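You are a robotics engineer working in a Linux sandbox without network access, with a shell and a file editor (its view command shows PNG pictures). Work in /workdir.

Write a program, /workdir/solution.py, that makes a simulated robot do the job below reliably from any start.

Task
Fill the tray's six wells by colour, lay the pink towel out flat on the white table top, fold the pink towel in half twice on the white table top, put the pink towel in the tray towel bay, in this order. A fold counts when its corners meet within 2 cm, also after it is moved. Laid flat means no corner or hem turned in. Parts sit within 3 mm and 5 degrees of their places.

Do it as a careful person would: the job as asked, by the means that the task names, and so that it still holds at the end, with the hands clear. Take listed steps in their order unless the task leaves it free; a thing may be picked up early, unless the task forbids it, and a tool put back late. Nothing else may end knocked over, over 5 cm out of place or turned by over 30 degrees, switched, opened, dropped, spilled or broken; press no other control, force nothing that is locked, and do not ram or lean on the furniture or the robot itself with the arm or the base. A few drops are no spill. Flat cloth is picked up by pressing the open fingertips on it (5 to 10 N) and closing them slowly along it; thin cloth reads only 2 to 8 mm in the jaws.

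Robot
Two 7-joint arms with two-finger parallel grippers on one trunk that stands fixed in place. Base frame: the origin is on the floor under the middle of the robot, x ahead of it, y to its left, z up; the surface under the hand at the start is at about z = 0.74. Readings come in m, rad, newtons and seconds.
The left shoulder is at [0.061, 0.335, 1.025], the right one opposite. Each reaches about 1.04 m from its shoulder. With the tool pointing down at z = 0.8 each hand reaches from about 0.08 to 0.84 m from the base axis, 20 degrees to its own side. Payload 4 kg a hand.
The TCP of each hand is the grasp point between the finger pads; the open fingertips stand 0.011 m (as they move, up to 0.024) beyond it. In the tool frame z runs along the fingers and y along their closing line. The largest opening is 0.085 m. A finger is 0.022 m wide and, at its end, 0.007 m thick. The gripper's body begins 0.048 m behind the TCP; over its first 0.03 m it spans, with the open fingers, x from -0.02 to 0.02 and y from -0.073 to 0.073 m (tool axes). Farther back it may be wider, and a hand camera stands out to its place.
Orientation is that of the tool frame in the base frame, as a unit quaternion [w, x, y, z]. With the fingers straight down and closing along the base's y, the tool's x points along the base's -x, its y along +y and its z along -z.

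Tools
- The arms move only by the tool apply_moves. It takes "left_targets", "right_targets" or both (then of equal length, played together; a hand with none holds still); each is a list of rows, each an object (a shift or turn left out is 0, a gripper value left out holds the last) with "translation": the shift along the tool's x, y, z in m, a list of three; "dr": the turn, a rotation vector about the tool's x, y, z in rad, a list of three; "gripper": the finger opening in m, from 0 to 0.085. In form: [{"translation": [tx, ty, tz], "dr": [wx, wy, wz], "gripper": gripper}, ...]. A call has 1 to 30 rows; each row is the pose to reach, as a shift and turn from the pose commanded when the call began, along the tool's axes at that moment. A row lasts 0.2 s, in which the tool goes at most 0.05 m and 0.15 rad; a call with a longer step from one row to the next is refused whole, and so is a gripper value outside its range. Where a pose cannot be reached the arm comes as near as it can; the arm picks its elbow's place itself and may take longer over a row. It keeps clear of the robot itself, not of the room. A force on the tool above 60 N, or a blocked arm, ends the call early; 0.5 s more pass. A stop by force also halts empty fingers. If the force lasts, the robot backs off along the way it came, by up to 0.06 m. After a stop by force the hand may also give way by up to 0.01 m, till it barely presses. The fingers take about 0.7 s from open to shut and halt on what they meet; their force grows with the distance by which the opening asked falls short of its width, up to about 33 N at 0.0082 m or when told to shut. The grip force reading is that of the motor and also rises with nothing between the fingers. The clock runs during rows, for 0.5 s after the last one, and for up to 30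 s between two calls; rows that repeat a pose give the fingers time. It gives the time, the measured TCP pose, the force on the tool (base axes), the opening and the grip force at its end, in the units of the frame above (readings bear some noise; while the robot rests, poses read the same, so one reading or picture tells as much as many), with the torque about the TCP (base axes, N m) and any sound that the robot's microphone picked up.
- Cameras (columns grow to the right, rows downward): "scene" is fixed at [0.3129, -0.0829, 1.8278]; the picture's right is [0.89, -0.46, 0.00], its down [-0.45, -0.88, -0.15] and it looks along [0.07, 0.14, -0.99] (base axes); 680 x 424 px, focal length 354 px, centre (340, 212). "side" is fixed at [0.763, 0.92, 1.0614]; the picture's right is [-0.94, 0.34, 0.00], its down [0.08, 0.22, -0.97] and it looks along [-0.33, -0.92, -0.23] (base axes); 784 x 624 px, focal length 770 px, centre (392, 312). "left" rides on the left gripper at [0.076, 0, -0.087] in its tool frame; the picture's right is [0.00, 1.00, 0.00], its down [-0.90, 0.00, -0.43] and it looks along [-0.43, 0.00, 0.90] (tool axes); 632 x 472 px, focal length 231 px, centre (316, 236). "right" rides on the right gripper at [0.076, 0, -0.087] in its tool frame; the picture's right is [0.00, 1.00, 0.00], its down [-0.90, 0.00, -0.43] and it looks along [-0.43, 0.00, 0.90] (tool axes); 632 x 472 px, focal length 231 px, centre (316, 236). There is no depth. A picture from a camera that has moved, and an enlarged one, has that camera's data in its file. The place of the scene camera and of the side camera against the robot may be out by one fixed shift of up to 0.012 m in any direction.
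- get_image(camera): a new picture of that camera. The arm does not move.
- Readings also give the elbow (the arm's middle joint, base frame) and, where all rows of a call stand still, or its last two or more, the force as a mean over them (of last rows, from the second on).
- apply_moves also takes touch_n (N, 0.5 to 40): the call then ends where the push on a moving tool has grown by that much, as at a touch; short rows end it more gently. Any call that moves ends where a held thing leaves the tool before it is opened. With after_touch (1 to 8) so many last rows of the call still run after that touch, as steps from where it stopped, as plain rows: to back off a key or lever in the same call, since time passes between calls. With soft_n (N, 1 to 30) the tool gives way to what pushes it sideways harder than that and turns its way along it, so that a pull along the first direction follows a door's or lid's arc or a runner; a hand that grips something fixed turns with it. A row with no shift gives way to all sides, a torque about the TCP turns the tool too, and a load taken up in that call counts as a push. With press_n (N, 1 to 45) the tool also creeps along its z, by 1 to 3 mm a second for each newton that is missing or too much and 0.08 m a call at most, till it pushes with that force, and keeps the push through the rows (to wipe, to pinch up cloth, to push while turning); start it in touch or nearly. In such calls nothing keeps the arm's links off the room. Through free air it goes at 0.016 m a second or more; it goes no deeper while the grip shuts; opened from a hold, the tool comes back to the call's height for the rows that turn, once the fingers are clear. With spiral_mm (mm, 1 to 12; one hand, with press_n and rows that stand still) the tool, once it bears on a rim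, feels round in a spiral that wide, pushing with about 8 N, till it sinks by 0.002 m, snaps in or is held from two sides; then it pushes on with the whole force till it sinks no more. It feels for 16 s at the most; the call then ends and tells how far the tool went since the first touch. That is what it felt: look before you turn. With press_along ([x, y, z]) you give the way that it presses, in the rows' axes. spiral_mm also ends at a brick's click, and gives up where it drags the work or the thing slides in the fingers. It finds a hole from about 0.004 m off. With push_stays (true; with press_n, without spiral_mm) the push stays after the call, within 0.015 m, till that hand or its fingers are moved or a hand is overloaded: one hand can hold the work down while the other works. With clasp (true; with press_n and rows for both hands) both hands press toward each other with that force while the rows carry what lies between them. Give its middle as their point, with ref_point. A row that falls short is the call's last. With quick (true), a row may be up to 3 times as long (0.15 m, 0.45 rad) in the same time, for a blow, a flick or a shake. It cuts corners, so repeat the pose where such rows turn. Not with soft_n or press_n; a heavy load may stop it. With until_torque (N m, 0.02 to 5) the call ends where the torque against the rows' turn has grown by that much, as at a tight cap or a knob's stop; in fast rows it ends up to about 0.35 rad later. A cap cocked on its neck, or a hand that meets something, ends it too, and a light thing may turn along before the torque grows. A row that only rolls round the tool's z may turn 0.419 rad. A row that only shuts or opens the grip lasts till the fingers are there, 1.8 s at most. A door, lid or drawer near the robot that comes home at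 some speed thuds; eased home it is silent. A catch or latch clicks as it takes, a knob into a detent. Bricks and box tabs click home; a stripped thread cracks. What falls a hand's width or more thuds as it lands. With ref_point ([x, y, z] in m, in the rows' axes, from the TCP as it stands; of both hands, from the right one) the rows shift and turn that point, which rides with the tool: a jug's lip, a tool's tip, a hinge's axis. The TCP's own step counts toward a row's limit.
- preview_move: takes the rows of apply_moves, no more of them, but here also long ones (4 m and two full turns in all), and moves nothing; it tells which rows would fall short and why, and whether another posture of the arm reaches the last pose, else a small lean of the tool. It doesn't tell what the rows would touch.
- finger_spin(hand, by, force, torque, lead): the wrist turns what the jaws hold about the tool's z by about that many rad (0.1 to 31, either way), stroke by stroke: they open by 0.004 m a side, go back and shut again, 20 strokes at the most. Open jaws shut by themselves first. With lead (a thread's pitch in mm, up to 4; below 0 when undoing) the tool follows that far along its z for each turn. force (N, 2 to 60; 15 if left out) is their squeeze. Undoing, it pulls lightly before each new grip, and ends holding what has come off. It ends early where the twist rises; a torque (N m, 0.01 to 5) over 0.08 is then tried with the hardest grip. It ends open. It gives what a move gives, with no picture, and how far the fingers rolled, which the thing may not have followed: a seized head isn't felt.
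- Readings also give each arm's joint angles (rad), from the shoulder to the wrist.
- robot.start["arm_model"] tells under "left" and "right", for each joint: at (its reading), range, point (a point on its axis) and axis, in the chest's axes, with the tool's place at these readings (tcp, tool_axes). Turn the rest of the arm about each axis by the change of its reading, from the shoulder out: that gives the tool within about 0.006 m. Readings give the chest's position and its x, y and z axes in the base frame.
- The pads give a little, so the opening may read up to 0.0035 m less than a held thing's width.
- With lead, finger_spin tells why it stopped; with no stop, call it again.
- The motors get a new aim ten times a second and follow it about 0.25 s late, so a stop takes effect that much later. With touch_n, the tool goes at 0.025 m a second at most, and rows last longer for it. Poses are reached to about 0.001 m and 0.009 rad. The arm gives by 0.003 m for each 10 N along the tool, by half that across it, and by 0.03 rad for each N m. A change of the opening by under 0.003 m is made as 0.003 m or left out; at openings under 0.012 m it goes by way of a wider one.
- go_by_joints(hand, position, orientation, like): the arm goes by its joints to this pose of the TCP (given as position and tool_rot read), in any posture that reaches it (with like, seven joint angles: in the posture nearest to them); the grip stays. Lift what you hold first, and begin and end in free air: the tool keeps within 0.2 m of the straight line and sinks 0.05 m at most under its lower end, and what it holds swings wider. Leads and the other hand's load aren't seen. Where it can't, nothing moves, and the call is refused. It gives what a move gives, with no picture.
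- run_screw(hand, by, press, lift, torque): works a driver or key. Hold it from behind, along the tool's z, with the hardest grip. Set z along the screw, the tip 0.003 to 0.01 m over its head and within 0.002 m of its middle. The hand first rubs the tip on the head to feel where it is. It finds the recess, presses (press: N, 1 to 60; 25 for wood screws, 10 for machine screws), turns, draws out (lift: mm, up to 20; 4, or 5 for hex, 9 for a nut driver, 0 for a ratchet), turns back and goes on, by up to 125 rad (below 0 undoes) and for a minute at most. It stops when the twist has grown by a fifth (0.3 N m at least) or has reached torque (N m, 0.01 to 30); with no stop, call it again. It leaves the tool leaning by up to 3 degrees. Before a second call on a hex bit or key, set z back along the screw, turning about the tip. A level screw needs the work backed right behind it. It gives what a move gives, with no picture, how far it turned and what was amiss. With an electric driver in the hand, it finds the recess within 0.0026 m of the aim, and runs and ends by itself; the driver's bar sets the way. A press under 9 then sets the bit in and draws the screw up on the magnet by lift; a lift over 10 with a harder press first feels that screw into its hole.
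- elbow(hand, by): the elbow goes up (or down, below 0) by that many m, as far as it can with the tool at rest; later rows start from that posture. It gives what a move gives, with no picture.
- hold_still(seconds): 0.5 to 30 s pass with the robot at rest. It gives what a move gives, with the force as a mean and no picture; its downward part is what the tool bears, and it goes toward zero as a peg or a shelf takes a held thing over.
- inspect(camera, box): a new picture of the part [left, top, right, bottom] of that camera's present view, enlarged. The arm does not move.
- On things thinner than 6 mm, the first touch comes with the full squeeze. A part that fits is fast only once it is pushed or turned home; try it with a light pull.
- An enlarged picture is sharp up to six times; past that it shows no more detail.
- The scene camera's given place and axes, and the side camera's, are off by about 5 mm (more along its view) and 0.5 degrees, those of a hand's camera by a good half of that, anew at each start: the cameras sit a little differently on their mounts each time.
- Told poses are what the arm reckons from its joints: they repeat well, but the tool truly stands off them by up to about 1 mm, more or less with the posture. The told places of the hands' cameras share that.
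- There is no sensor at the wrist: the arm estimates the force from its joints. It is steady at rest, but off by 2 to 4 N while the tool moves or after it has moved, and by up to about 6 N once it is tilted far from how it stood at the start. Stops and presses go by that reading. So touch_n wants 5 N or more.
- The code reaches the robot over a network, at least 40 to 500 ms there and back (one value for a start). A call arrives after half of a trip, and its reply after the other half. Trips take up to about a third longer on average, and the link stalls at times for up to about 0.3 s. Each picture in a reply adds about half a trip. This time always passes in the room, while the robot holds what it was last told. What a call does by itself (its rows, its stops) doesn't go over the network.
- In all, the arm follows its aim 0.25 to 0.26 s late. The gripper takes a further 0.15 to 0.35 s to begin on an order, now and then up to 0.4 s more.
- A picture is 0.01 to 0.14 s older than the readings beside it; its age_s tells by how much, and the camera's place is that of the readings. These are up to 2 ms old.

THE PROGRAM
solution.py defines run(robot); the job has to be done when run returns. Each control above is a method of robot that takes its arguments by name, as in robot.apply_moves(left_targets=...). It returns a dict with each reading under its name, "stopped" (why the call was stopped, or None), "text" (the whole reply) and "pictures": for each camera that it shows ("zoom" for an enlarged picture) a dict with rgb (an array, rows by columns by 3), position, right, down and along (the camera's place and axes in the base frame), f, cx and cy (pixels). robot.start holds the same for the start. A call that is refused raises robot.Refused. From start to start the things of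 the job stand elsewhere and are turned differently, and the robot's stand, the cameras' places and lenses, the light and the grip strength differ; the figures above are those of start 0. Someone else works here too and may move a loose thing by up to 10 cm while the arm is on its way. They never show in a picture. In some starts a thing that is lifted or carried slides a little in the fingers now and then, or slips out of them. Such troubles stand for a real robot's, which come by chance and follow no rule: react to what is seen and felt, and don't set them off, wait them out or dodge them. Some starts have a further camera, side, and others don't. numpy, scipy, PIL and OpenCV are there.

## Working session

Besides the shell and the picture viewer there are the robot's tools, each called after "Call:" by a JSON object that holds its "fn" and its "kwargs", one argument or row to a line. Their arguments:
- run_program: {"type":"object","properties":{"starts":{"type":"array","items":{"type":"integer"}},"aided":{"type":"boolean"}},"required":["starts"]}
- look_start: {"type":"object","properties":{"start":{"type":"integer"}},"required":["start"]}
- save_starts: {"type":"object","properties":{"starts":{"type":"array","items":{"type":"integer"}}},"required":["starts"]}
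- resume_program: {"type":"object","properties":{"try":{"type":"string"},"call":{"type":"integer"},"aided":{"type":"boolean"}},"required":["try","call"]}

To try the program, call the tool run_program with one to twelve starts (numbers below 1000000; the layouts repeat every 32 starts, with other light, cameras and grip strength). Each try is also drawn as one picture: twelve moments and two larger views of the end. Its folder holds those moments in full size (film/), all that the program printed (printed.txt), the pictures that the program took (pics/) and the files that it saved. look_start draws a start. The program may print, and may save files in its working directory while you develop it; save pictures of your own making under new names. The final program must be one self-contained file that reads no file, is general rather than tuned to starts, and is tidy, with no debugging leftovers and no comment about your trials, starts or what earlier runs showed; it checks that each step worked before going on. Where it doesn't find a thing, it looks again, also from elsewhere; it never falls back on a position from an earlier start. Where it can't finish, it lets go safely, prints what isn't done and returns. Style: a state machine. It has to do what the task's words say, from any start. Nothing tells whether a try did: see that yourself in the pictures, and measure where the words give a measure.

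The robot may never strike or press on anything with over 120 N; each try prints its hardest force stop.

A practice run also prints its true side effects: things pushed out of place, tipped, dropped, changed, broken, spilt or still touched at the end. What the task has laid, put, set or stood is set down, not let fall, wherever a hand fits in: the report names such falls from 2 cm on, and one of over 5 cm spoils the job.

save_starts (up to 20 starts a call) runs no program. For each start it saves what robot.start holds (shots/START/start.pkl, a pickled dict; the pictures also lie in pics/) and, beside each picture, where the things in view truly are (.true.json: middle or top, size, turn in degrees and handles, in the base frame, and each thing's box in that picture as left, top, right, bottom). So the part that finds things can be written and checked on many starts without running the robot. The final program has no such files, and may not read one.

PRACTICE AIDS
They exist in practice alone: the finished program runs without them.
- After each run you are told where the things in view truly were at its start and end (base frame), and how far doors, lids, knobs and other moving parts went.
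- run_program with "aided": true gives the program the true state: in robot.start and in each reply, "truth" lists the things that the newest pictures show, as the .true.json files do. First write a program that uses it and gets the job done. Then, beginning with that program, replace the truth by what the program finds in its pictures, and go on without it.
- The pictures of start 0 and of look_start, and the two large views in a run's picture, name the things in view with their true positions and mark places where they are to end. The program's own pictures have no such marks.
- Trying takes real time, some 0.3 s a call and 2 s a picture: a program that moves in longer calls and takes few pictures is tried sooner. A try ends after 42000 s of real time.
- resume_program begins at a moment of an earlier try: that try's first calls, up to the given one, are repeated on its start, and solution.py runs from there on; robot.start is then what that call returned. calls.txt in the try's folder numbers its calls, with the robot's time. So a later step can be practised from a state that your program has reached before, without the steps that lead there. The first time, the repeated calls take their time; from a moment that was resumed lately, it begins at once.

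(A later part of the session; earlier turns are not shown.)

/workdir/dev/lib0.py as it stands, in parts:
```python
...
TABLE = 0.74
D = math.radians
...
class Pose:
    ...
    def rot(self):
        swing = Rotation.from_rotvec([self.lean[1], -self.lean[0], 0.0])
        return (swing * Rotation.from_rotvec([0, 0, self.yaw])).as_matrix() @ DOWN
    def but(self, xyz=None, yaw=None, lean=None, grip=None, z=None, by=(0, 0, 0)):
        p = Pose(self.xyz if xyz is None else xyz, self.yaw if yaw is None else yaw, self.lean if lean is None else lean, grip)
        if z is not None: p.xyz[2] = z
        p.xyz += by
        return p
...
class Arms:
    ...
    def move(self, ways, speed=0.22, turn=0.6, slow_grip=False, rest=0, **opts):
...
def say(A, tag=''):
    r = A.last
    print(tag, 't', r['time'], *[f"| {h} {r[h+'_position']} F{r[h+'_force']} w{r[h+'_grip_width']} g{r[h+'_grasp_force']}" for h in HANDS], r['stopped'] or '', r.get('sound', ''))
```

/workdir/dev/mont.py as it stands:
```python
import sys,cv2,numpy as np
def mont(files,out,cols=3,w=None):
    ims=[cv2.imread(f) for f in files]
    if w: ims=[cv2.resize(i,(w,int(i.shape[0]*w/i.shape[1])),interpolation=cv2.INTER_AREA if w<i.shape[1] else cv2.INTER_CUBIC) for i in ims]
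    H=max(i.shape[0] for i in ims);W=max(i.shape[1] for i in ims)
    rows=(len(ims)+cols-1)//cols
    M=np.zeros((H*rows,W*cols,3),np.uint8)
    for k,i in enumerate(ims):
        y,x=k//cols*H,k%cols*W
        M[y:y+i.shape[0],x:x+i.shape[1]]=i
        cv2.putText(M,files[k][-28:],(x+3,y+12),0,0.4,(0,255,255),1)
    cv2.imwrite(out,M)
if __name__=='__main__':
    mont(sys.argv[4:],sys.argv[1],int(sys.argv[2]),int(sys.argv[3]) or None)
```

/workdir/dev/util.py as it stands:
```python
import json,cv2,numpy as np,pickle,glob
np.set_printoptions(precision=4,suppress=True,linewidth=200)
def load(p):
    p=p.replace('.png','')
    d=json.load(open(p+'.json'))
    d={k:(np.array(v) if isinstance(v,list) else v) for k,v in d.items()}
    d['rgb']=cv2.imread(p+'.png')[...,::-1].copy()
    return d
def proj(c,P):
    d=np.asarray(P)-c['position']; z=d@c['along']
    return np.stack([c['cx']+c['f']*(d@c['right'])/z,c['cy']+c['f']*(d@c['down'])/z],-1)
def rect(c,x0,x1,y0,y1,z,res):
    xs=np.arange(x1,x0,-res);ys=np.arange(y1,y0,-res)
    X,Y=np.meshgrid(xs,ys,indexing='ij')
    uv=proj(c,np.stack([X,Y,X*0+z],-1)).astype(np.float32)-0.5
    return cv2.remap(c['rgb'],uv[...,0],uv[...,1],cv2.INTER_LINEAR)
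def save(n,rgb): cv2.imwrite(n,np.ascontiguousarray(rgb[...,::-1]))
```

View /workdir/dev/m1.png

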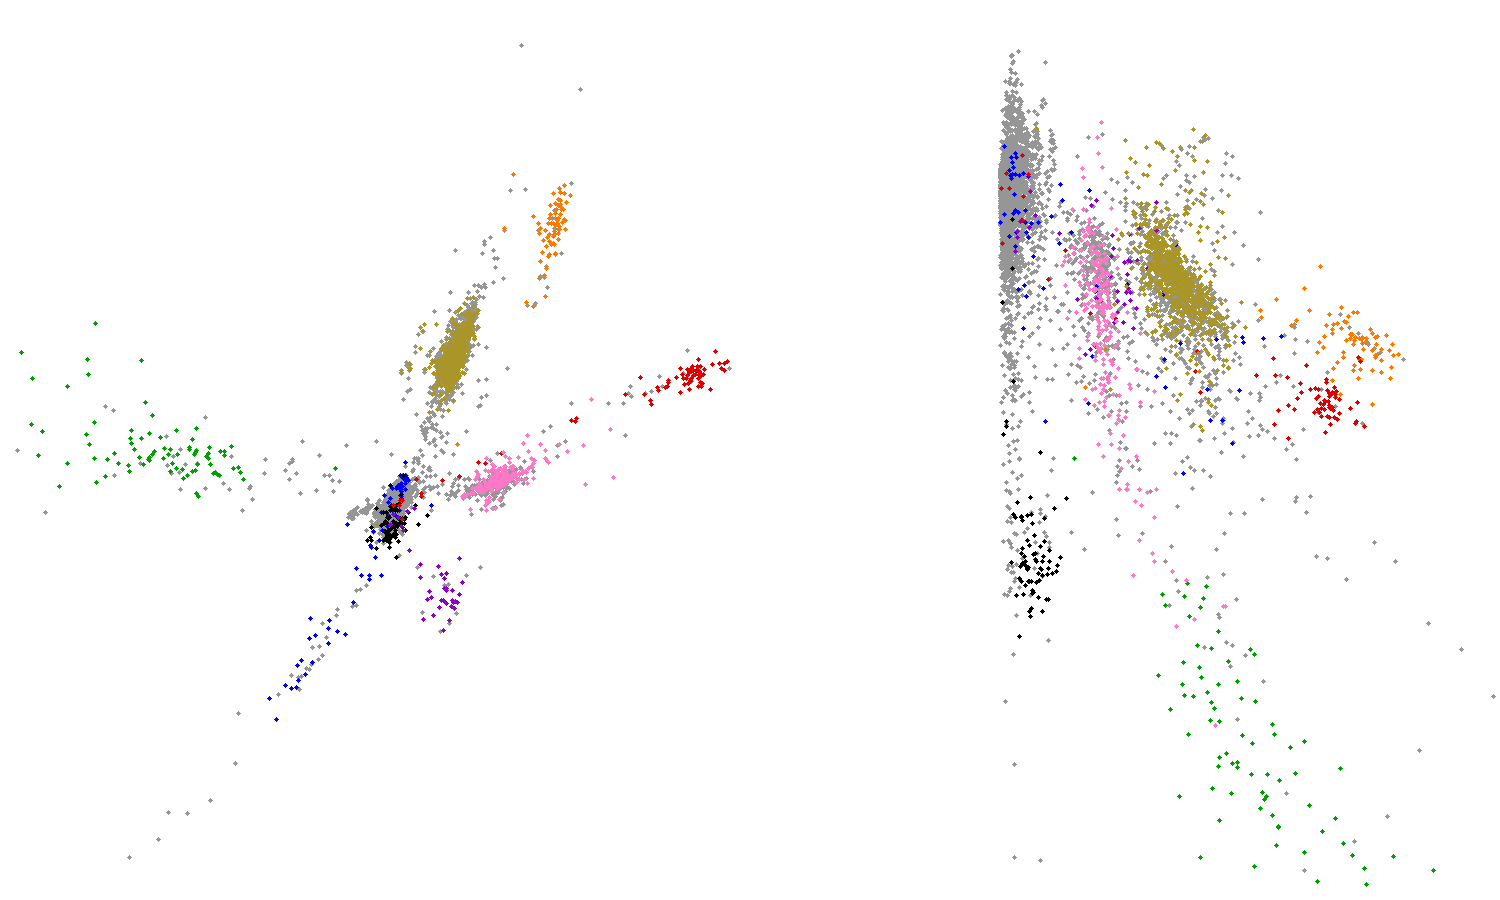

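```bash
cd /workdir
cat > dev/e2.py <<'E'
def zoom(robot,cam,pic,P,half):
    d=np.array(P)-pic['position']; z=d@pic['along']
    u=pic['cx']+pic['f']*(d@pic['right'])/z; v=pic['cy']+pic['f']*(d@pic['down'])/z
    H,W=pic['rgb'].shape[:2]; h=pic['f']*half/z; w=h*W/H
    box=[int(max(0,u-w)),int(max(0,v-h)),int(min(W,u+w)),int(min(H,v+h))]
    return robot.inspect(camera=cam,box=box)
def tipx(w): return 0.0243-0.057+math.sqrt(0.057**2-(w/2-0.006)**2)
def run(robot):
    A=Arms(robot)
    T={t['name'].split()[0]:t for t in robot.start['truth']}
    side=robot.start['pictures']['side']
    for n in ('green','orange','blue','black','red','purple'):
        zoom(robot,'side',side,T[n]['centre'],T[n]['size'][2]*0.7)
    tr=np.array(T['facial']['centre'][:2])
    W=dict(green=(.077,.107),orange=(.015,.126),purple=(.0255,.078),blue=(-.026,.084),red=(-.0445,.1315),black=(-.081,.099))
    A.move({'left':Pose([0.45,0.25,1.05],0),'right':Pose([0.35,-0.45,1.0],0)})
    robot.get_image(camera='left')
    for yaw in (0,-90,-180,-270):
        p=Pose([tr[0],tr[1]+0.105,0.86],D(yaw)); p.xyz-=p.rot[:,0]*0.03
        A.move({'left':p}); r=robot.get_image(camera='left'); print('CAL',yaw,A.pose['left'].xyz,A.last['left_tool_rot'],A.pose['left'].rot.T@(r['pictures']['left']['position']-A.pose['left'].xyz))
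        if yaw in(0,-90): zoom(robot,'side',side,p.xyz+[0,0,0.05],0.1)
    for n,tips,dia in (('green',.025,.054),('orange',.026,.04),('black',.027,.033),('red',.034,.022),('blue',.042,.028),('purple',.088,.018)):
        c=np.array(T[n]['centre']); h=T[n]['size'][2]
        yaw=0 if n!='purple' else D((T[n]['yaw']+180)%180-180)
        zt=TABLE+tips+tipx(dia); op=min(0.085,dia+0.024)
        A.move({'left':[A.pose['left'].but(z=0.92),Pose([c[0],c[1],0.92],yaw,grip=op),Pose([c[0],c[1],TABLE+h+0.045],yaw)]})
        pic=robot.get_image(camera='left')['pictures']['left']; zoom(robot,'left',pic,c,0.05)
        A.move({'left':A.pose['left'].but(xyz=[c[0],c[1],zt])},speed=0.1)
        A.move({'left':A.pose['left'].but(grip=dia-0.004)});say(A,'grip')
        pic=robot.get_image(camera='left')['pictures']['left'];zoom(robot,'left',pic,c,0.05)
        w=tr+W[n]; zw=zt+0.005
        A.move({'left':[A.pose['left'].but(z=zt+0.12),Pose([w[0],w[1],zt+0.12],0),Pose([w[0],w[1],zt+0.024+0.015],0)]});say(A,'over')
        pic=robot.get_image(camera='left')['pictures']['left'];zoom(robot,'left',pic,[w[0],w[1],0.785],0.06)
        r=A.move({'left':Pose([w[0],w[1],zw-0.004],0)},touch_n=7);say(A,'down %.4f'%zw)
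        if A.pose['left'].xyz[2]>zw+0.005:
            r=A.move({'left':A.pose['left'].but()},press_n=8,spiral_mm=4);say(A,'spiral');print(r['text'].split('\n')[-3:])
        A.move({'left':A.pose['left'].but(grip=dia+0.008)})
        A.move({'left':A.pose['left'].but(by=(0,0,0.07))})
        r=robot.get_image(camera='left'); print([ (t['name'],t['centre'],t['tilt']) for t in r['truth'] if t['name'].split()[0] in (n,'facial')])
    A.move({'left':Pose([0.45,0.35,1.0],0)})
E
cat dev/lib0.py dev/e2.py > solution.py
```

```text
(no output)
```

Call:
{"fn": "run_program", "kwargs": {
  "starts": [0],
  "aided": true
}}

```text
start 0: the program ran to its end; ended at 128 s after 106 calls; force stops 0; side effects: none; picture: runs/005_start0/film.png
truly, at the start (base frame, m): green mask cup middle [0.521, 0.371, 0.763], turned -109.0 degrees; orange scrub pot middle [0.536, 0.263, 0.765], turned -120.0 degrees; blue toner flask middle [0.519, 0.06, 0.783], turned -178.0 degrees; black charcoal tub middle [0.4, 0.101, 0.766], turned 156.0 degrees; red balm stick middle [0.407, 0.015, 0.771], turned -91.0 degrees; purple face roller middle [0.727, 0.457, 0.796], turned 141.0 degrees; pink towel middle [0.701, 0.247, 0.758], its own corners [[0.716, 0.259, 0.743], [0.82, 0.229, 0.743], [0.614, 0.176, 0.743], [0.686, 0.359, 0.748]], 37% lying open; white table top top [0.558, -0.206, 0.74], turned 90.0 degrees; tray towel bay top [0.34, 0.275, 0.745], turned 90.0 degrees; roller holder middle [0.598, 0.444, 0.753], turned -90.0 degrees; facial tray middle [0.34, 0.319, 0.752], turned -90.0 degrees
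truly, at the end (base frame, m): green mask cup middle [0.418, 0.424, 0.768], turned -108.0 degrees; orange scrub pot middle [0.357, 0.444, 0.77], turned -120.0 degrees; blue toner flask middle [0.314, 0.402, 0.788], turned -179.0 degrees; black charcoal tub middle [0.26, 0.419, 0.771], turned 154.0 degrees; red balm stick middle [0.407, 0.015, 0.771], turned -91.0 degrees; purple face roller middle [0.367, 0.396, 0.801], turned 180.0 degrees; pink towel middle [0.701, 0.247, 0.758], its own corners [[0.716, 0.259, 0.743], [0.82, 0.229, 0.743], [0.614, 0.176, 0.743], [0.686, 0.359, 0.748]], 37% lying open; white table top top [0.558, -0.206, 0.74], turned 90.0 degrees; tray towel bay top [0.343, 0.276, 0.745], turned 89.0 degrees; facial tray middle [0.344, 0.32, 0.752], turned -91.0 degrees; roller holder middle [0.598, 0.444, 0.753], turned -90.0 degrees; folded grey t-shirt middle [0.412, -0.74, 0.769], turned -89.0 degrees; folded grey t-shirt middle [0.429, -0.735, 0.749], turned -91.0 degrees
an: row 4 (row 4: joint 7 at its end (1 is at the shoulder); short by 0.007 m and 0.0 rad)']
SHORT left 0.3717 ['left hand out of reach, approached as far as the arm can: row 1 (row 1: joint 7 at its end (1 is at the shoulder); short by 0.019 m and 0.0 rad)']
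grip t 89.2 | left [0.2864, 0.3446, 0.9204] F[-0.3, -1.1, -0.3] w0.0181 g0.2 | right [0.35, -0.4502, 1.0003] F[-0.5, -2.2, 0.9] w0.0853 g0.1  
over t 91.1 | left [0.2953, 0.451, 0.838] F[1.0, -2.8, 0.2] w0.0181 g0.0 | right [0.35, -0.4502, 1.0003] F[-1.2, 0.3, -0.1] w0.0853 g0.0  
down 0.8031 t 93.4 | left [0.2959, 0.4497, 0.7981] F[0.8, -1.1, 1.3] w0.0181 g0.1 | right [0.35, -0.4502, 1.0003] F[-1.1, 0.5, -0.3] w0.0853 g0.0  
[('red balm stick', [0.407, 0.015, 0.771], 0), ('facial tray', [0.344, 0.32, 0.752], 0)]
grip t 103.1 | left [0.5193, 0.06, 0.8065] F[-0.8, -0.7, -0.1] w0.0281 g18.3 | right [0.3501, -0.4502, 1.0003] F[0.1, 0.6, 0.4] w0.0853 g0.1  
over t 106.8 | left [0.3152, 0.4044, 0.8453] F[-0.5, -1.2, -1.0] w0.0281 g18.8 | right [0.35, -0.4501, 1.0003] F[1.0, 1.2, 1.6] w0.0853 g0.1  
STOPPED stopped in row 1 (left hand): the force on the tool changed by as much as was asked; the commanded pose now lies on the row's line, as far along as the tool got
down 0.8107 t 109.3 | left [0.3145, 0.4022, 0.8115] F[0.8, -1.4, 0.9] w0.0281 g18.4 | right [0.3501, -0.4502, 1.0003] F[1.0, -0.3, 1.4] w0.0853 g0.2 stopped in row 1 (left hand): the force on the tool changed by as much as was asked; the commanded pose now lies on the row's line, as far along as the tool got 
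[('blue toner flask', [0.314, 0.402, 0.788], 0), ('facial tray', [0.344, 0.32, 0.752], 0)]
grip t 117.7 | left [0.7274, 0.4575, 0.8514] F[-0.2, -1.2, -1.1] w0.0175 g18.1 | right [0.3501, -0.4501, 1.0003] F[1.4, 1.4, 0.7] w0.0853 g0.0  
over t 121.6 | left [0.364, 0.3975, 0.8919] F[-0.5, -0.6, -0.2] w0.0175 g18.5 | right [0.35, -0.4501, 1.0003] F[-0.1, -1.8, 0.8] w0.0853 g0.0  
STOPPED stopped in row 1 (left hand): the force on the tool changed by as much as was asked; the commanded pose now lies on the row's line, as far along as the tool got
down 0.8572 t 124.2 | left [0.3664, 0.3968, 0.8563] F[-0.2, -1.0, 0.5] w0.0175 g17.7 | right [0.3501, -0.4502, 1.0003] F[-0.4, -1.8, 1.0] w0.0853 g0.1 stopped in row 1 (left hand): the force on the tool changed by as much as was asked; the commanded pose now lies on the row's line, as far along as the tool got 
[('purple face roller', [0.367, 0.396, 0.802], 0), ('facial tray', [0.344, 0.32, 0.752], 0)]
```

```bash
cd /workdir; cut -c1-260 runs/005_start0/printed.txt | sed 's/| right.*//' | head -32; ls runs/005_start0/pics/*.png | xargs -n1 basename | tr '\n' ' '; python3 dev/mont.py dev/m1.png 4 500 $(ls runs/005_start0/pics/*zoom.png | head -8)
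```

```text
CAL 0 [0.3688 0.4245 0.8589] [0.0, 0.0, 1.0, 0.0] [ 0.0759 -0.0012 -0.0872]
CAL -90 [0.3406 0.3938 0.8605] [-0.001, 0.708, 0.706, -0.001] [ 0.07520161  0.00034059 -0.08720161]
CAL -180 [0.3102 0.4239 0.8603] [-0.001, 1.0, 0.002, 0.002] [ 0.07674473  0.00113179 -0.08709584]
CAL -270 [0.3401 0.4541 0.8594] [0.0, -0.706, 0.708, 0.001] [ 0.07777574 -0.00039692 -0.08721059]
grip t 29.7 | left [0.5211, 0.3709, 0.7861] F[-0.2, -1.5, 0.1] w0.054 g18.4 
over t 32.8 | left [0.4181, 0.4254, 0.8239] F[-0.7, 0.1, 0.6] w0.054 g18.5 
STOPPED stopped in row 1 (left hand): the force on the tool changed by as much as was asked; the commanded pose now lies on the row's line, as far along as the tool got
down 0.7903 t 34.6 | left [0.4167, 0.4253, 0.8065] F[-0.7, -2.2, -0.1] w0.0537 g18.5 
STOPPED stopped in row 1 (left hand): it sank and bears again, or is held from two sides; the commanded pose is now the measured one
spiral t 40.1 | left [0.4182, 0.4229, 0.7894] F[-0.6, -1.7, -0.2] w0.0537 g17.7 
['chest position: [0.0, 0.0, 1.0248]', 'chest axes: [[1.0, 0.0, 0.0], [0.0, 1.0, 0.0], [0.0, 0.0, 1.0]]', 'stopped in row 1 (left hand): it sank and bears again, or is held from two sides; the commanded pose is now the measured one']
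[('green mask cup', [0.417, 0.423, 0.768], 0), ('facial tray', [0.343, 0.319, 0.752], 0)]
grip t 47.9 | left [0.5363, 0.2633, 0.7888] F[0.6, -1.0, 0.6] w0.0397 g18.7 
over t 51.0 | left [0.3531, 0.4449, 0.8278] F[-0.8, -0.8, -0.8] w0.0397 g18.2 
STOPPED stopped in row 1 (left hand): the force on the tool changed by as much as was asked; the commanded pose now lies on the row's line, as far along as the tool got
down 0.7936 t 53.5 | left [0.3558, 0.4442, 0.7936] F[0.4, -1.5, 0.7] w0.0397 g18.3 
[('orange scrub pot', [0.356, 0.444, 0.77], 0), ('facial tray', [0.343, 0.32, 0.752], 0)]
grip t 62.5 | left [0.3999, 0.1009, 0.7907] F[-1.4, -0.7, 0.8] w0.0327 g18.9 
over t 68.0 | left [0.2583, 0.4182, 0.8295] F[-0.1, -1.2, -0.9] w0.0327 g18.6 
STOPPED stopped in row 1 (left hand): the force on the tool changed by as much as was asked; the commanded pose now lies on the row's line, as far along as the tool got
down 0.7953 t 69.9 | left [0.2602, 0.4181, 0.8128] F[-0.6, -0.1, -0.5] w0.0327 g18.8 
spiral t 82.5 | left [0.261, 0.4191, 0.8063] F[-2.3, -1.0, -0.6] w0.0327 g18.1 
["left joints allow a turn about the tool's z of: [6.283, 0.0]", 'chest position: [0.0, 0.0, 1.0248]', 'chest axes: [[1.0, 0.0, 0.0], [0.0, 1.0, 0.0], [0.0, 0.0, 1.0]]']
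[('black charcoal tub', [0.26, 0.419, 0.771], 0), ('facial tray', [0.344, 0.32, 0.752], 0)]
SHORT left 0.3584 ['left hand out of reach, approached as far as the arm can: row 4 (row 4: joint 7 at its end (1 is at the shoulder); short by 0.007 m and 0.0 rad)']
SHORT left 0.3717 ['left hand out of reach, approached as far as the arm can: row 1 (row 1: joint 7 at its end (1 is at the shoulder); short by 0.019 m and 0.0 rad)']
grip t 89.2 | left [0.2864, 0.3446, 0.9204] F[-0.3, -1.1, -0.3] w0.0181 g0.2 
over t 91.1 | left [0.2953, 0.451, 0.838] F[1.0, -2.8, 0.2] w0.0181 g0.0 
down 0.8031 t 93.4 | left [0.2959, 0.4497, 0.7981] F[0.8, -1.1, 1.3] w0.0181 g0.1 
[('red balm stick', [0.407, 0.015, 0.771], 0), ('facial tray', [0.344, 0.32, 0.752], 0)]
grip t 103.1 | left [0.5193, 0.06, 0.8065] F[-0.8, -0.7, -0.1] w0.0281 g18.3 
over t 106.8 | left [0.3152, 0.4044, 0.8453] F[-0.5, -1.2, -1.0] w0.0281 g18.8 
000_left.png 000_right.png 000_scene.png 000_side.png 001_zoom.png 002_zoom.png 003_zoom.png 004_zoom.png 005_zoom.png 006_zoom.png 008_left.png 011_left.png 012_zoom.png 014_left.png 015_zoom.png 018_left.png 020_left.png 024_left.png 026_zoom.png 029_left.png 030_zoom.png 033_left.png 034_zoom.png 040_left.png 042_left.png 043_zoom.png 047_left.png 048_zoom.png 050_left.png 051_zoom.png 056_left.png 059_left.png 060_zoom.png 063_left.png 064_zoom.png 067_left.png 068_zoom.png 074_left.png 076_left.png 077_zoom.png 081_left.png 082_zoom.png 084_left.png 085_zoom.png 090_left.png 093_left.png 094_zoom.png 097_left.png 098_zoom.png 101_left.png 102_zoom.png 106_left.png 109_left.png 110_zoom.png 113_left.png 114_zoom.png 117_left.png 118_zoom.png 122_left.png 
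```

View /workdir/dev/m1.png

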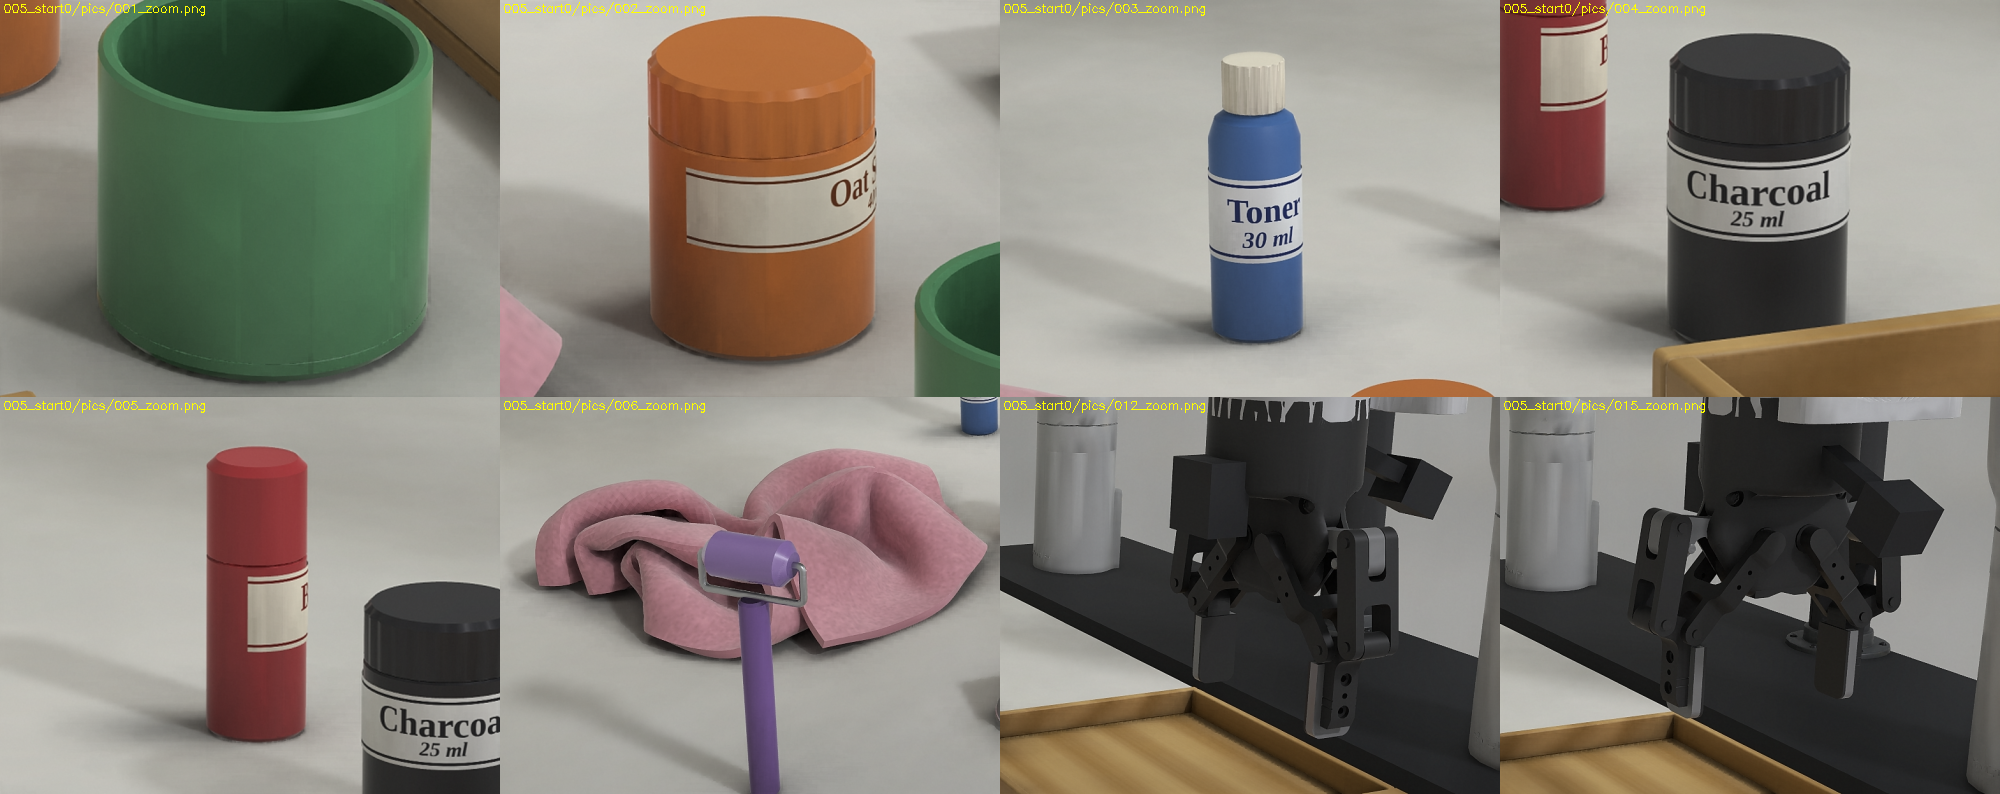

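```bash
cd /workdir; python3 - <<'E'
import pickle,numpy as np
for s in range(0,32,3):
    d=pickle.load(open(f'shots/{s}/start.pkl','rb')); print(s,d['left_joint angles'],d['right_joint angles'])
E
python3 dev/mont.py dev/m1.png 5 400 runs/005_start0/pics/{008_left,011_left,014_left,024_left,029_left,033_left,042_left,047_left,050_left,059_left,063_left,067_left,093_left,097_left,101_left,109_left,113_left,117_left,118_zoom,122_left}.png
cat > dev/e3.py <<'E'
def run(robot):
    A=Arms(robot)
    cmd=A.pose['left']
    def go(p,rest=0,speed=0.22,tag=''):
        nonlocal cmd
        A.pose['left']=cmd
        r=A.move({'left':p},rest=rest,speed=speed); cmd=p
        m=A.pose['left']
        print(tag,p.xyz,round(math.degrees(p.yaw)),'err mm',((m.xyz-p.xyz)*1000).round(1),'rot',(Rotation.from_matrix(m.rot@p.rot.T).as_rotvec()*1000).round(0),r['time'],r['left_joint angles'],r['left_force'])
    for P in ([0.6,0.2,0.95],[0.36,0.44,0.88],[0.42,0.3,0.88]):
        p=Pose(P,D(-180)); go(p.but(yaw=D(-90)) if P[0]==0.6 else p,tag='go')
        if P[0]==0.6: go(p,tag='go')
        go(p,tag='same'); go(p,tag='same')
        go(p.but(by=(0.001,0,0)),tag='+1x');go(p.but(by=(0.002,0,0)),tag='+2x');go(p.but(by=(0.001,0,0)),tag='+1x');go(p.but(by=(0.001,0.001,0)),tag='+1y')
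        go(p.but(by=(0,0,-0.02)),speed=0.025,tag='down');go(p.but(by=(0,0,-0.025)),speed=0.025,tag='down')
        go(p.but(by=(0,0,0.03)),tag='up')
        go(p.but(by=(0,0,-0.025)),speed=0.1,tag='downfast')
    for P,l in (([0.259,0.318,0.9],-0.3),([0.259,0.318,0.84],-0.3),([0.259,0.318,0.84],-0.15),([0.259,0.318,0.84],0),([0.5,0.0,0.9],0)):
        go(Pose(P,D(-180),(l,0)),tag='near')
E
cat dev/lib0.py dev/e3.py > solution.py
```

```text
0 [0.222, 0.536, 0.916, 1.506, -0.431, 1.312, -2.403] [0.405, 0.489, -0.337, 1.407, 0.162, 1.276, 2.389]
3 [2.108, -0.747, 1.279, 1.641, 0.719, 1.712, 2.337] [0.042, 0.572, -0.572, 1.391, 0.314, 1.271, 2.508]
6 [0.368, 0.401, 0.707, 1.597, -0.271, 1.244, -2.754] [0.325, 0.389, -0.354, 1.33, 0.133, 1.445, 2.471]
9 [-0.552, 0.754, -1.278, 1.506, 0.724, 1.421, 2.382] [-0.026, 0.552, -0.642, 1.384, 0.332, 1.311, 2.515]
12 [0.613, 0.578, 1.091, 1.543, -0.522, 1.34, -2.609] [0.649, 0.328, -0.138, 1.571, 0.047, 1.244, 2.346]
15 [0.017, 0.166, -0.379, 1.566, 0.061, 1.422, 2.738] [-0.014, 0.559, -0.696, 1.269, 0.349, 1.433, 2.491]
18 [-0.656, 0.799, -1.33, 1.44, 0.773, 1.491, 2.489] [0.194, 0.644, -0.55, 1.19, 0.323, 1.393, 2.424]
21 [0.45, 0.642, 1.068, 1.463, -0.567, 1.368, -2.496] [0.15, 0.384, -0.552, 1.4, 0.199, 1.414, 2.442]
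24 [-0.908, 0.529, -1.456, 1.609, 0.527, 1.478, 2.559] [0.588, 0.288, -0.19, 1.527, 0.056, 1.332, 2.356]
27 [0.602, 0.546, 1.082, 1.587, -0.496, 1.311, -2.594] [0.223, 0.379, -0.461, 1.368, 0.168, 1.433, 2.463]
30 [2.145, -0.735, 1.34, 1.658, 0.716, 1.656, 2.337] [0.017, 0.557, -0.625, 1.321, 0.321, 1.361, 2.506]
```

View /workdir/dev/m1.png

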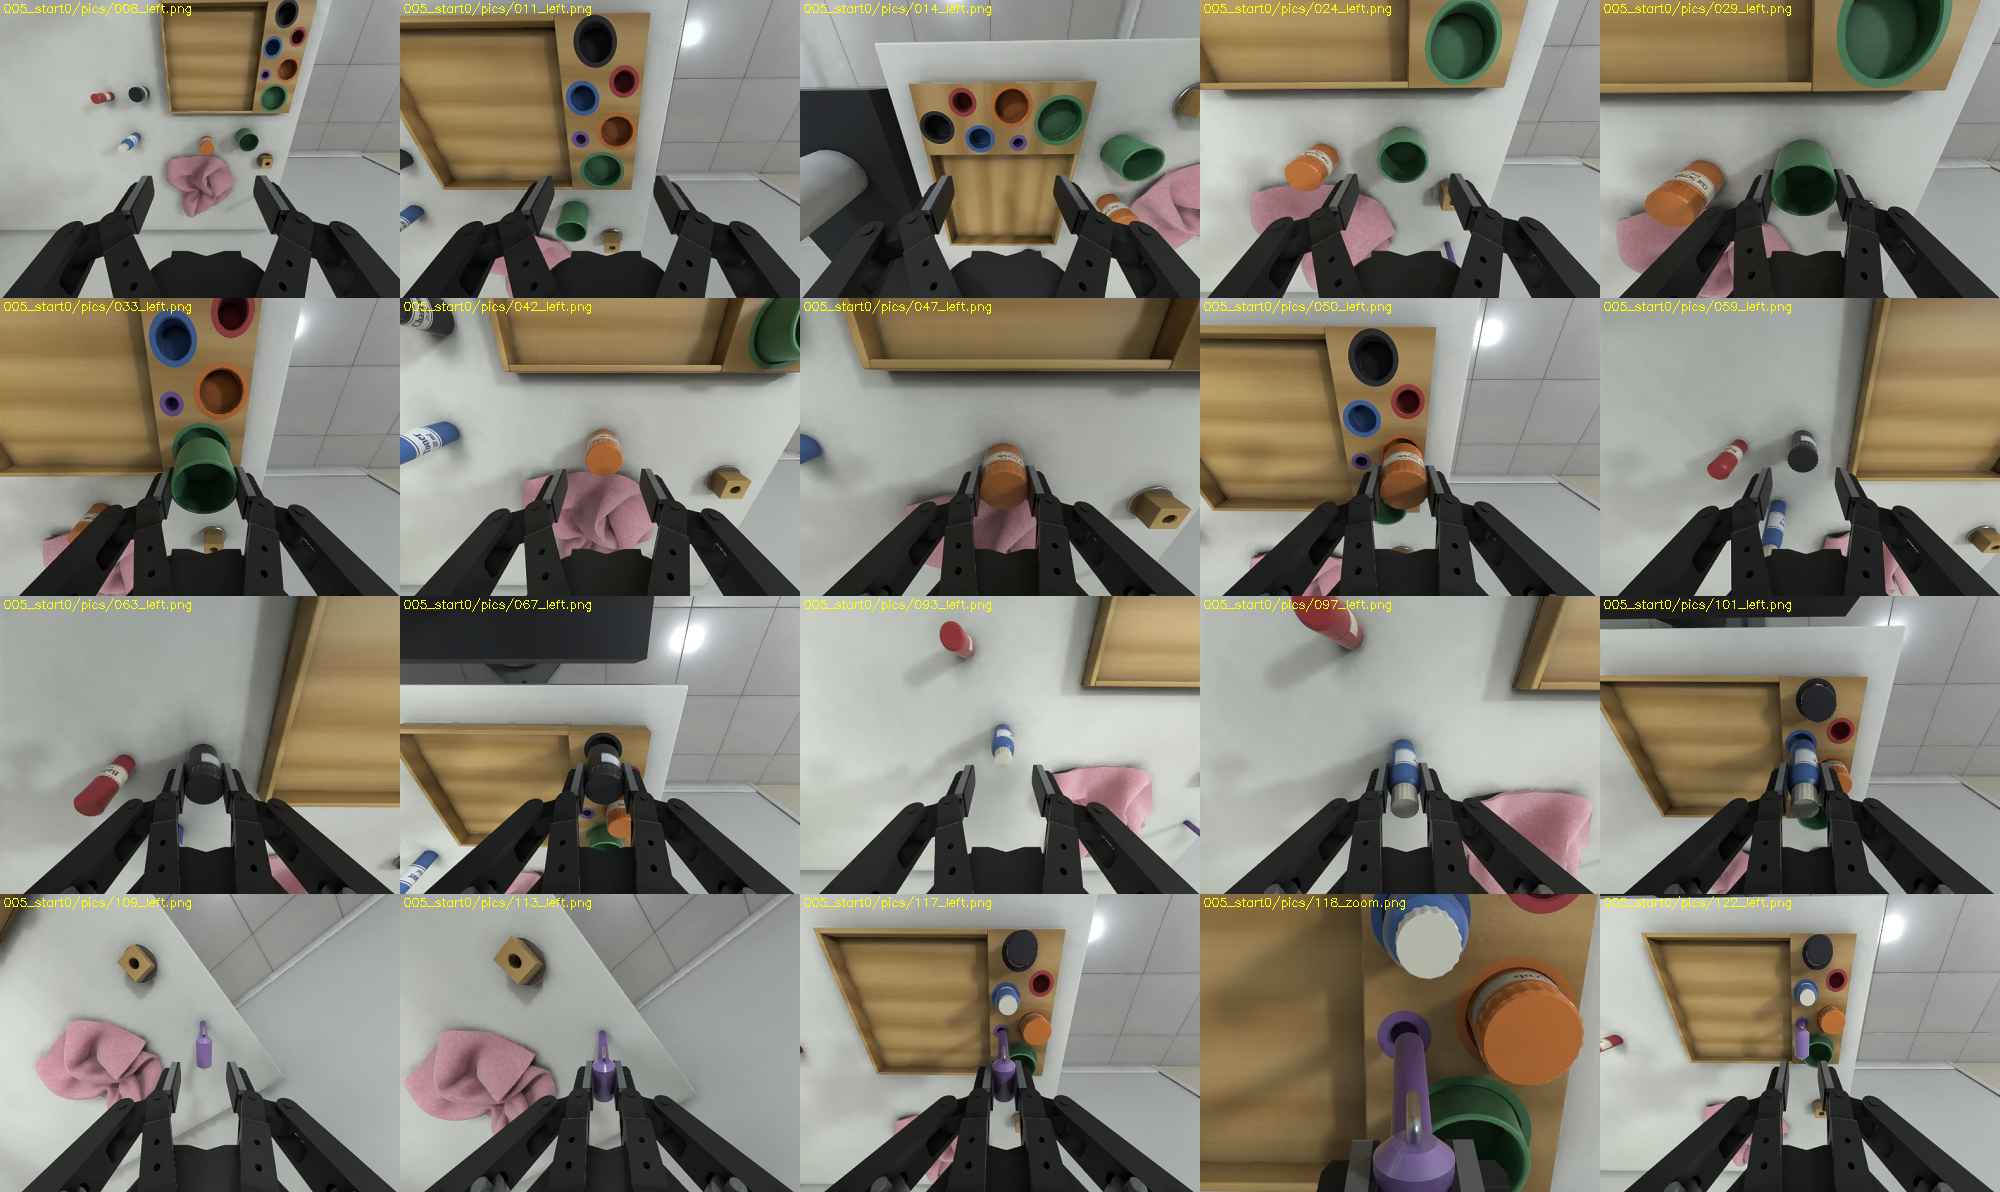

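Call:
{"fn": "run_program", "kwargs": {
  "starts": [1]
}}

```text
start 1: the program ran to its end; ended at 50 s after 39 calls; force stops 0; side effects: none; picture: runs/006_start1/film.png
truly, at the start (base frame, m): green mask cup middle [0.557, 0.434, 0.763], turned 33.0 degrees; orange scrub pot middle [0.748, 0.481, 0.765], turned 139.0 degrees; blue toner flask middle [0.663, 0.136, 0.783], turned 2.0 degrees; black charcoal tub middle [0.411, -0.031, 0.766], turned 137.0 degrees; red balm stick middle [0.607, 0.006, 0.771], turned 175.0 degrees; purple face roller middle [0.552, 0.197, 0.796], turned 123.0 degrees; pink towel middle [0.802, 0.269, 0.759], its own corners [[0.818, 0.274, 0.743], [0.916, 0.231, 0.748], [0.69, 0.198, 0.743], [0.779, 0.394, 0.744]], 37% lying open; white table top top [0.608, -0.206, 0.74], turned 90.0 degrees; tray towel bay top [0.39, 0.275, 0.745], turned 90.0 degrees; facial tray middle [0.39, 0.319, 0.752], turned -90.0 degrees; roller holder middle [0.648, 0.444, 0.753], turned -90.0 degrees
truly, at the end (base frame, m): green mask cup middle [0.557, 0.434, 0.763], turned 33.0 degrees; orange scrub pot middle [0.748, 0.481, 0.765], turned 139.0 degrees; blue toner flask middle [0.663, 0.136, 0.783], turned 2.0 degrees; black charcoal tub middle [0.411, -0.031, 0.766], turned 137.0 degrees; red balm stick middle [0.607, 0.006, 0.771], turned 175.0 degrees; purple face roller middle [0.552, 0.197, 0.796], turned 123.0 degrees; pink towel middle [0.802, 0.269, 0.759], its own corners [[0.818, 0.274, 0.743], [0.916, 0.231, 0.748], [0.69, 0.198, 0.743], [0.779, 0.394, 0.744]], 37% lying open; white table top top [0.608, -0.206, 0.74], turned 90.0 degrees; tray towel bay top [0.39, 0.275, 0.745], turned 90.0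 degrees; facial tray middle [0.39, 0.319, 0.752], turned -90.0 degrees
0.503, 2.128, -0.145, 0.819, 0.522] [-1.7, -0.4, 0.9]
downfast [0.36  0.44  0.855] -180 err mm [-0.6 -0.6 -0.2] rot [ 4.  2. -2.] 28.7 [0.03, 0.354, 0.482, 2.21, -0.269, 0.634, 0.646] [-0.8, 0.5, -0.3]
go [0.42 0.3  0.88] -180 err mm [ 0.1 -0.7  0.4] rot [ 6.  0. -2.] 30.3 [0.429, 0.37, 0.447, 2.046, -0.22, 0.771, 0.15] [-1.6, -0.1, 0.9]
same [0.42 0.3  0.88] -180 err mm [ 0.  -0.2  0.5] rot [ 4.  0. -2.] 31.1 [0.426, 0.368, 0.445, 2.047, -0.222, 0.771, 0.154] [-1.4, -0.2, 1.1]
same [0.42 0.3  0.88] -180 err mm [ 0.  -0.2  0.5] rot [ 4.  0. -2.] 31.9 [0.426, 0.368, 0.445, 2.047, -0.222, 0.771, 0.154] [-1.5, -0.2, 1.0]
+1x [0.421 0.3   0.88 ] -180 err mm [-0.4 -0.8  0.4] rot [ 4.  0. -2.] 32.7 [0.428, 0.372, 0.445, 2.044, -0.222, 0.771, 0.152] [-1.9, 0.1, 0.3]
+2x [0.422 0.3   0.88 ] -180 err mm [ 0.3 -0.2  0.4] rot [ 4.  0. -2.] 33.5 [0.424, 0.374, 0.445, 2.039, -0.222, 0.775, 0.155] [-2.4, -0.7, 0.4]
+1x [0.421 0.3   0.88 ] -180 err mm [-0.1 -0.5  0.6] rot [ 4. -2. -2.] 34.3 [0.426, 0.372, 0.445, 2.044, -0.222, 0.771, 0.154] [-1.1, 0.3, 0.0]
+1y [0.421 0.301 0.88 ] -180 err mm [-0.4 -0.2  0.4] rot [ 4.  0. -2.] 35.2 [0.422, 0.37, 0.445, 2.044, -0.222, 0.771, 0.157] [-0.9, -0.9, -0.4]
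down [0.42 0.3  0.86] -180 err mm [ 0.1 -0.6  0.3] rot [ 4.  0. -2.] 36.8 [0.428, 0.414, 0.454, 2.072, -0.269, 0.71, 0.199] [-0.9, -0.4, -0.3]
down [0.42  0.3   0.855] -180 err mm [ 0.1 -1.   0. ] rot [ 4. -0.  0.] 37.8 [0.422, 0.424, 0.447, 2.079, -0.276, 0.695, 0.204] [-0.8, 0.0, 0.1]
up [0.42 0.3  0.91] -180 err mm [-0.7 -0.2  0.6] rot [ 2. -2.  0.] 38.8 [0.466, 0.312, 0.489, 2.005, -0.187, 0.866, 0.124] [-0.5, -0.1, -0.3]
downfast [0.42  0.3   0.855] -180 err mm [ 0.5 -0.4  0. ] rot [ 4.  0. -2.] 40.0 [0.412, 0.424, 0.435, 2.077, -0.269, 0.693, 0.199] [-0.1, 0.3, -1.3]
near [0.259 0.318 0.9  ] -180 err mm [-0.3  0.   0.2] rot [ 0. -3.  2.] 41.6 [0.44, 0.215, 0.475, 2.246, -0.101, 1.005, 0.106] [-0.5, -0.1, 1.0]
near [0.259 0.318 0.84 ] -180 err mm [-0.3  0.4 -0.7] rot [2. 3. 2.] 42.6 [0.408, 0.389, 0.473, 2.328, -0.22, 0.782, 0.241] [-1.3, 1.0, 0.7]
near [0.259 0.318 0.84 ] -180 err mm [-0.1 -0.4  0.7] rot [-2.  0.  2.] 43.6 [0.438, 0.279, 0.48, 2.445, -0.216, 0.609, 0.222] [-0.5, -0.2, 0.0]
near [0.259 0.318 0.84 ] -180 err mm [-0.5 -0.5  0.6] rot [-2.  4.  2.] 47.7 [-0.819, 0.379, -1.087, 2.529, 0.686, 0.539, -0.853] [0.0, 0.6, -1.7]
near [0.5 0.  0.9] -180 err mm [ 0.2 -0.8 -0.2] rot [2. 6. 2.] 50.3 [0.216, 0.866, -0.871, 1.306, 0.651, 1.267, -1.101] [-0.2, -1.0, 0.1]
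```

```bash
cd /workdir
cut -c1-110 runs/006_start1/printed.txt | head -22
cat > dev/t2.py <<'E'
from util import *
T={t['name'].split()[0]:t for t in json.load(open('../shots/0/pics/000_side.true.json'))['things']}
o=[]
for k,n in enumerate(('green','orange','blue','black','red','purple')):
    c=load('../runs/005_start0/pics/00%d_zoom'%(k+1))
    p=np.array(T[n]['centre']); d=p-c['position']; d[2]=0; d/=np.linalg.norm(d); u=np.array([d[1],-d[0],0])
    if n=='purple': u=np.array([np.cos(np.radians(141)),np.sin(np.radians(141)),0])
    Z,U=np.meshgrid(np.arange(.865,.725,-.00025),np.arange(-.04,.04,.00025),indexing='ij')
    P=p*[1,1,0]+U[...,None]*u+Z[...,None]*[0,0,1]
    uv=proj(c,P).astype(np.float32)-.5
    im=cv2.remap(c['rgb'],uv[...,0],uv[...,1],cv2.INTER_LINEAR)
    for y in range(20,560,40): cv2.line(im,(0,y),(319,y),(255,255,0),1) if (y-20)%200==80 else cv2.line(im,(0,y),(12,y),(255,255,0),1)
    o.append(im)
save('m1.png',np.hstack(o))
E
cd dev; python3 t2.py
```

```text
go [0.6  0.2  0.95] -90 err mm [ 0.3 -0.5  0.2] rot [ 6.  0. -6.] 3.4 [0.642, 0.747, 0.808, 1.25, -0.522, 1.35
go [0.6  0.2  0.95] -180 err mm [ 0.7 -0.3  0.4] rot [ 4. -2. -4.] 6.8 [0.464, 0.675, 0.433, 1.243, -0.274, 1.
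same [0.6  0.2  0.95] -180 err mm [ 0.4 -0.6  0. ] rot [ 4.  0. -2.] 7.7 [0.466, 0.677, 0.435, 1.243, -0.276, 
same [0.6  0.2  0.95] -180 err mm [ 0.5 -0.6  0.1] rot [ 4. -2. -2.] 8.5 [0.466, 0.675, 0.435, 1.243, -0.276, 
+1x [0.601 0.2   0.95 ] -180 err mm [-0.5 -0.7  0.1] rot [ 4. -2. -2.] 9.3 [0.466, 0.675, 0.435, 1.243, -0.276
+2x [0.602 0.2   0.95 ] -180 err mm [ 0.1 -0.4  0.6] rot [ 4. -2. -2.] 10.1 [0.463, 0.679, 0.433, 1.236, -0.27
+1x [0.601 0.2   0.95 ] -180 err mm [-0.2 -0.7  0.2] rot [ 4.  0. -2.] 10.9 [0.466, 0.677, 0.433, 1.241, -0.27
+1y [0.601 0.201 0.95 ] -180 err mm [ 0.3 -0.7  0.4] rot [ 4. -2. -2.] 11.7 [0.463, 0.677, 0.433, 1.239, -0.27
down [0.6  0.2  0.93] -180 err mm [-0.1 -0.7 -0.1] rot [ 4.  0. -2.] 13.4 [0.464, 0.693, 0.426, 1.279, -0.281,
down [0.6   0.2   0.925] -180 err mm [ 0.1 -0.8  0.2] rot [ 4.  0. -2.] 14.4 [0.464, 0.696, 0.424, 1.286, -0.2
up [0.6  0.2  0.98] -180 err mm [-0.1 -0.2 -0.1] rot [ 4. -2.  0.] 15.4 [0.459, 0.651, 0.429, 1.185, -0.257, 1
downfast [0.6   0.2   0.925] -180 err mm [ 0.3 -0.5 -0.4] rot [ 4. -0.  0.] 16.6 [0.456, 0.696, 0.408, 1.286, 
go [0.36 0.44 0.88] -180 err mm [-0.4 -0.4  0.7] rot [ 2. -2. -2.] 19.0 [0.044, 0.29, 0.489, 2.175, -0.204, 0.
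same [0.36 0.44 0.88] -180 err mm [-0.3 -0.5  0.7] rot [ 4.  0. -2.] 19.8 [0.045, 0.291, 0.489, 2.173, -0.201,
same [0.36 0.44 0.88] -180 err mm [-0.3 -0.5  0.7] rot [ 4.  0. -2.] 20.6 [0.045, 0.291, 0.489, 2.173, -0.202,
+1x [0.361 0.44  0.88 ] -180 err mm [ 0.1 -0.4  0.5] rot [ 4.  0. -2.] 21.4 [0.045, 0.293, 0.489, 2.168, -0.20
+2x [0.362 0.44  0.88 ] -180 err mm [ 0.2 -1.1  0.6] rot [ 4.  0. -2.] 22.2 [0.047, 0.295, 0.487, 2.168, -0.20
+1x [0.361 0.44  0.88 ] -180 err mm [ 0.3 -0.3  0.3] rot [ 4.  0. -2.] 23.0 [0.045, 0.293, 0.489, 2.169, -0.20
+1y [0.361 0.441 0.88 ] -180 err mm [-0.5 -0.6  0.5] rot [ 4.  0. -2.] 23.9 [0.042, 0.293, 0.489, 2.171, -0.20
down [0.36 0.44 0.86] -180 err mm [-0.1 -0.4 -0.4] rot [ 4. -0.  0.] 25.5 [0.017, 0.34, 0.463, 2.201, -0.244, 
down [0.36  0.44  0.855] -180 err mm [ 0.1 -0.6 -0.1] rot [ 4.  0. -2.] 26.5 [0.01, 0.351, 0.456, 2.208, -0.25
up [0.36 0.44 0.91] -180 err mm [-0.2 -0.4  0.1] rot [ 4. -2.  0.] 27.5 [0.07, 0.225, 0.503, 2.128, -0.145, 0.
```

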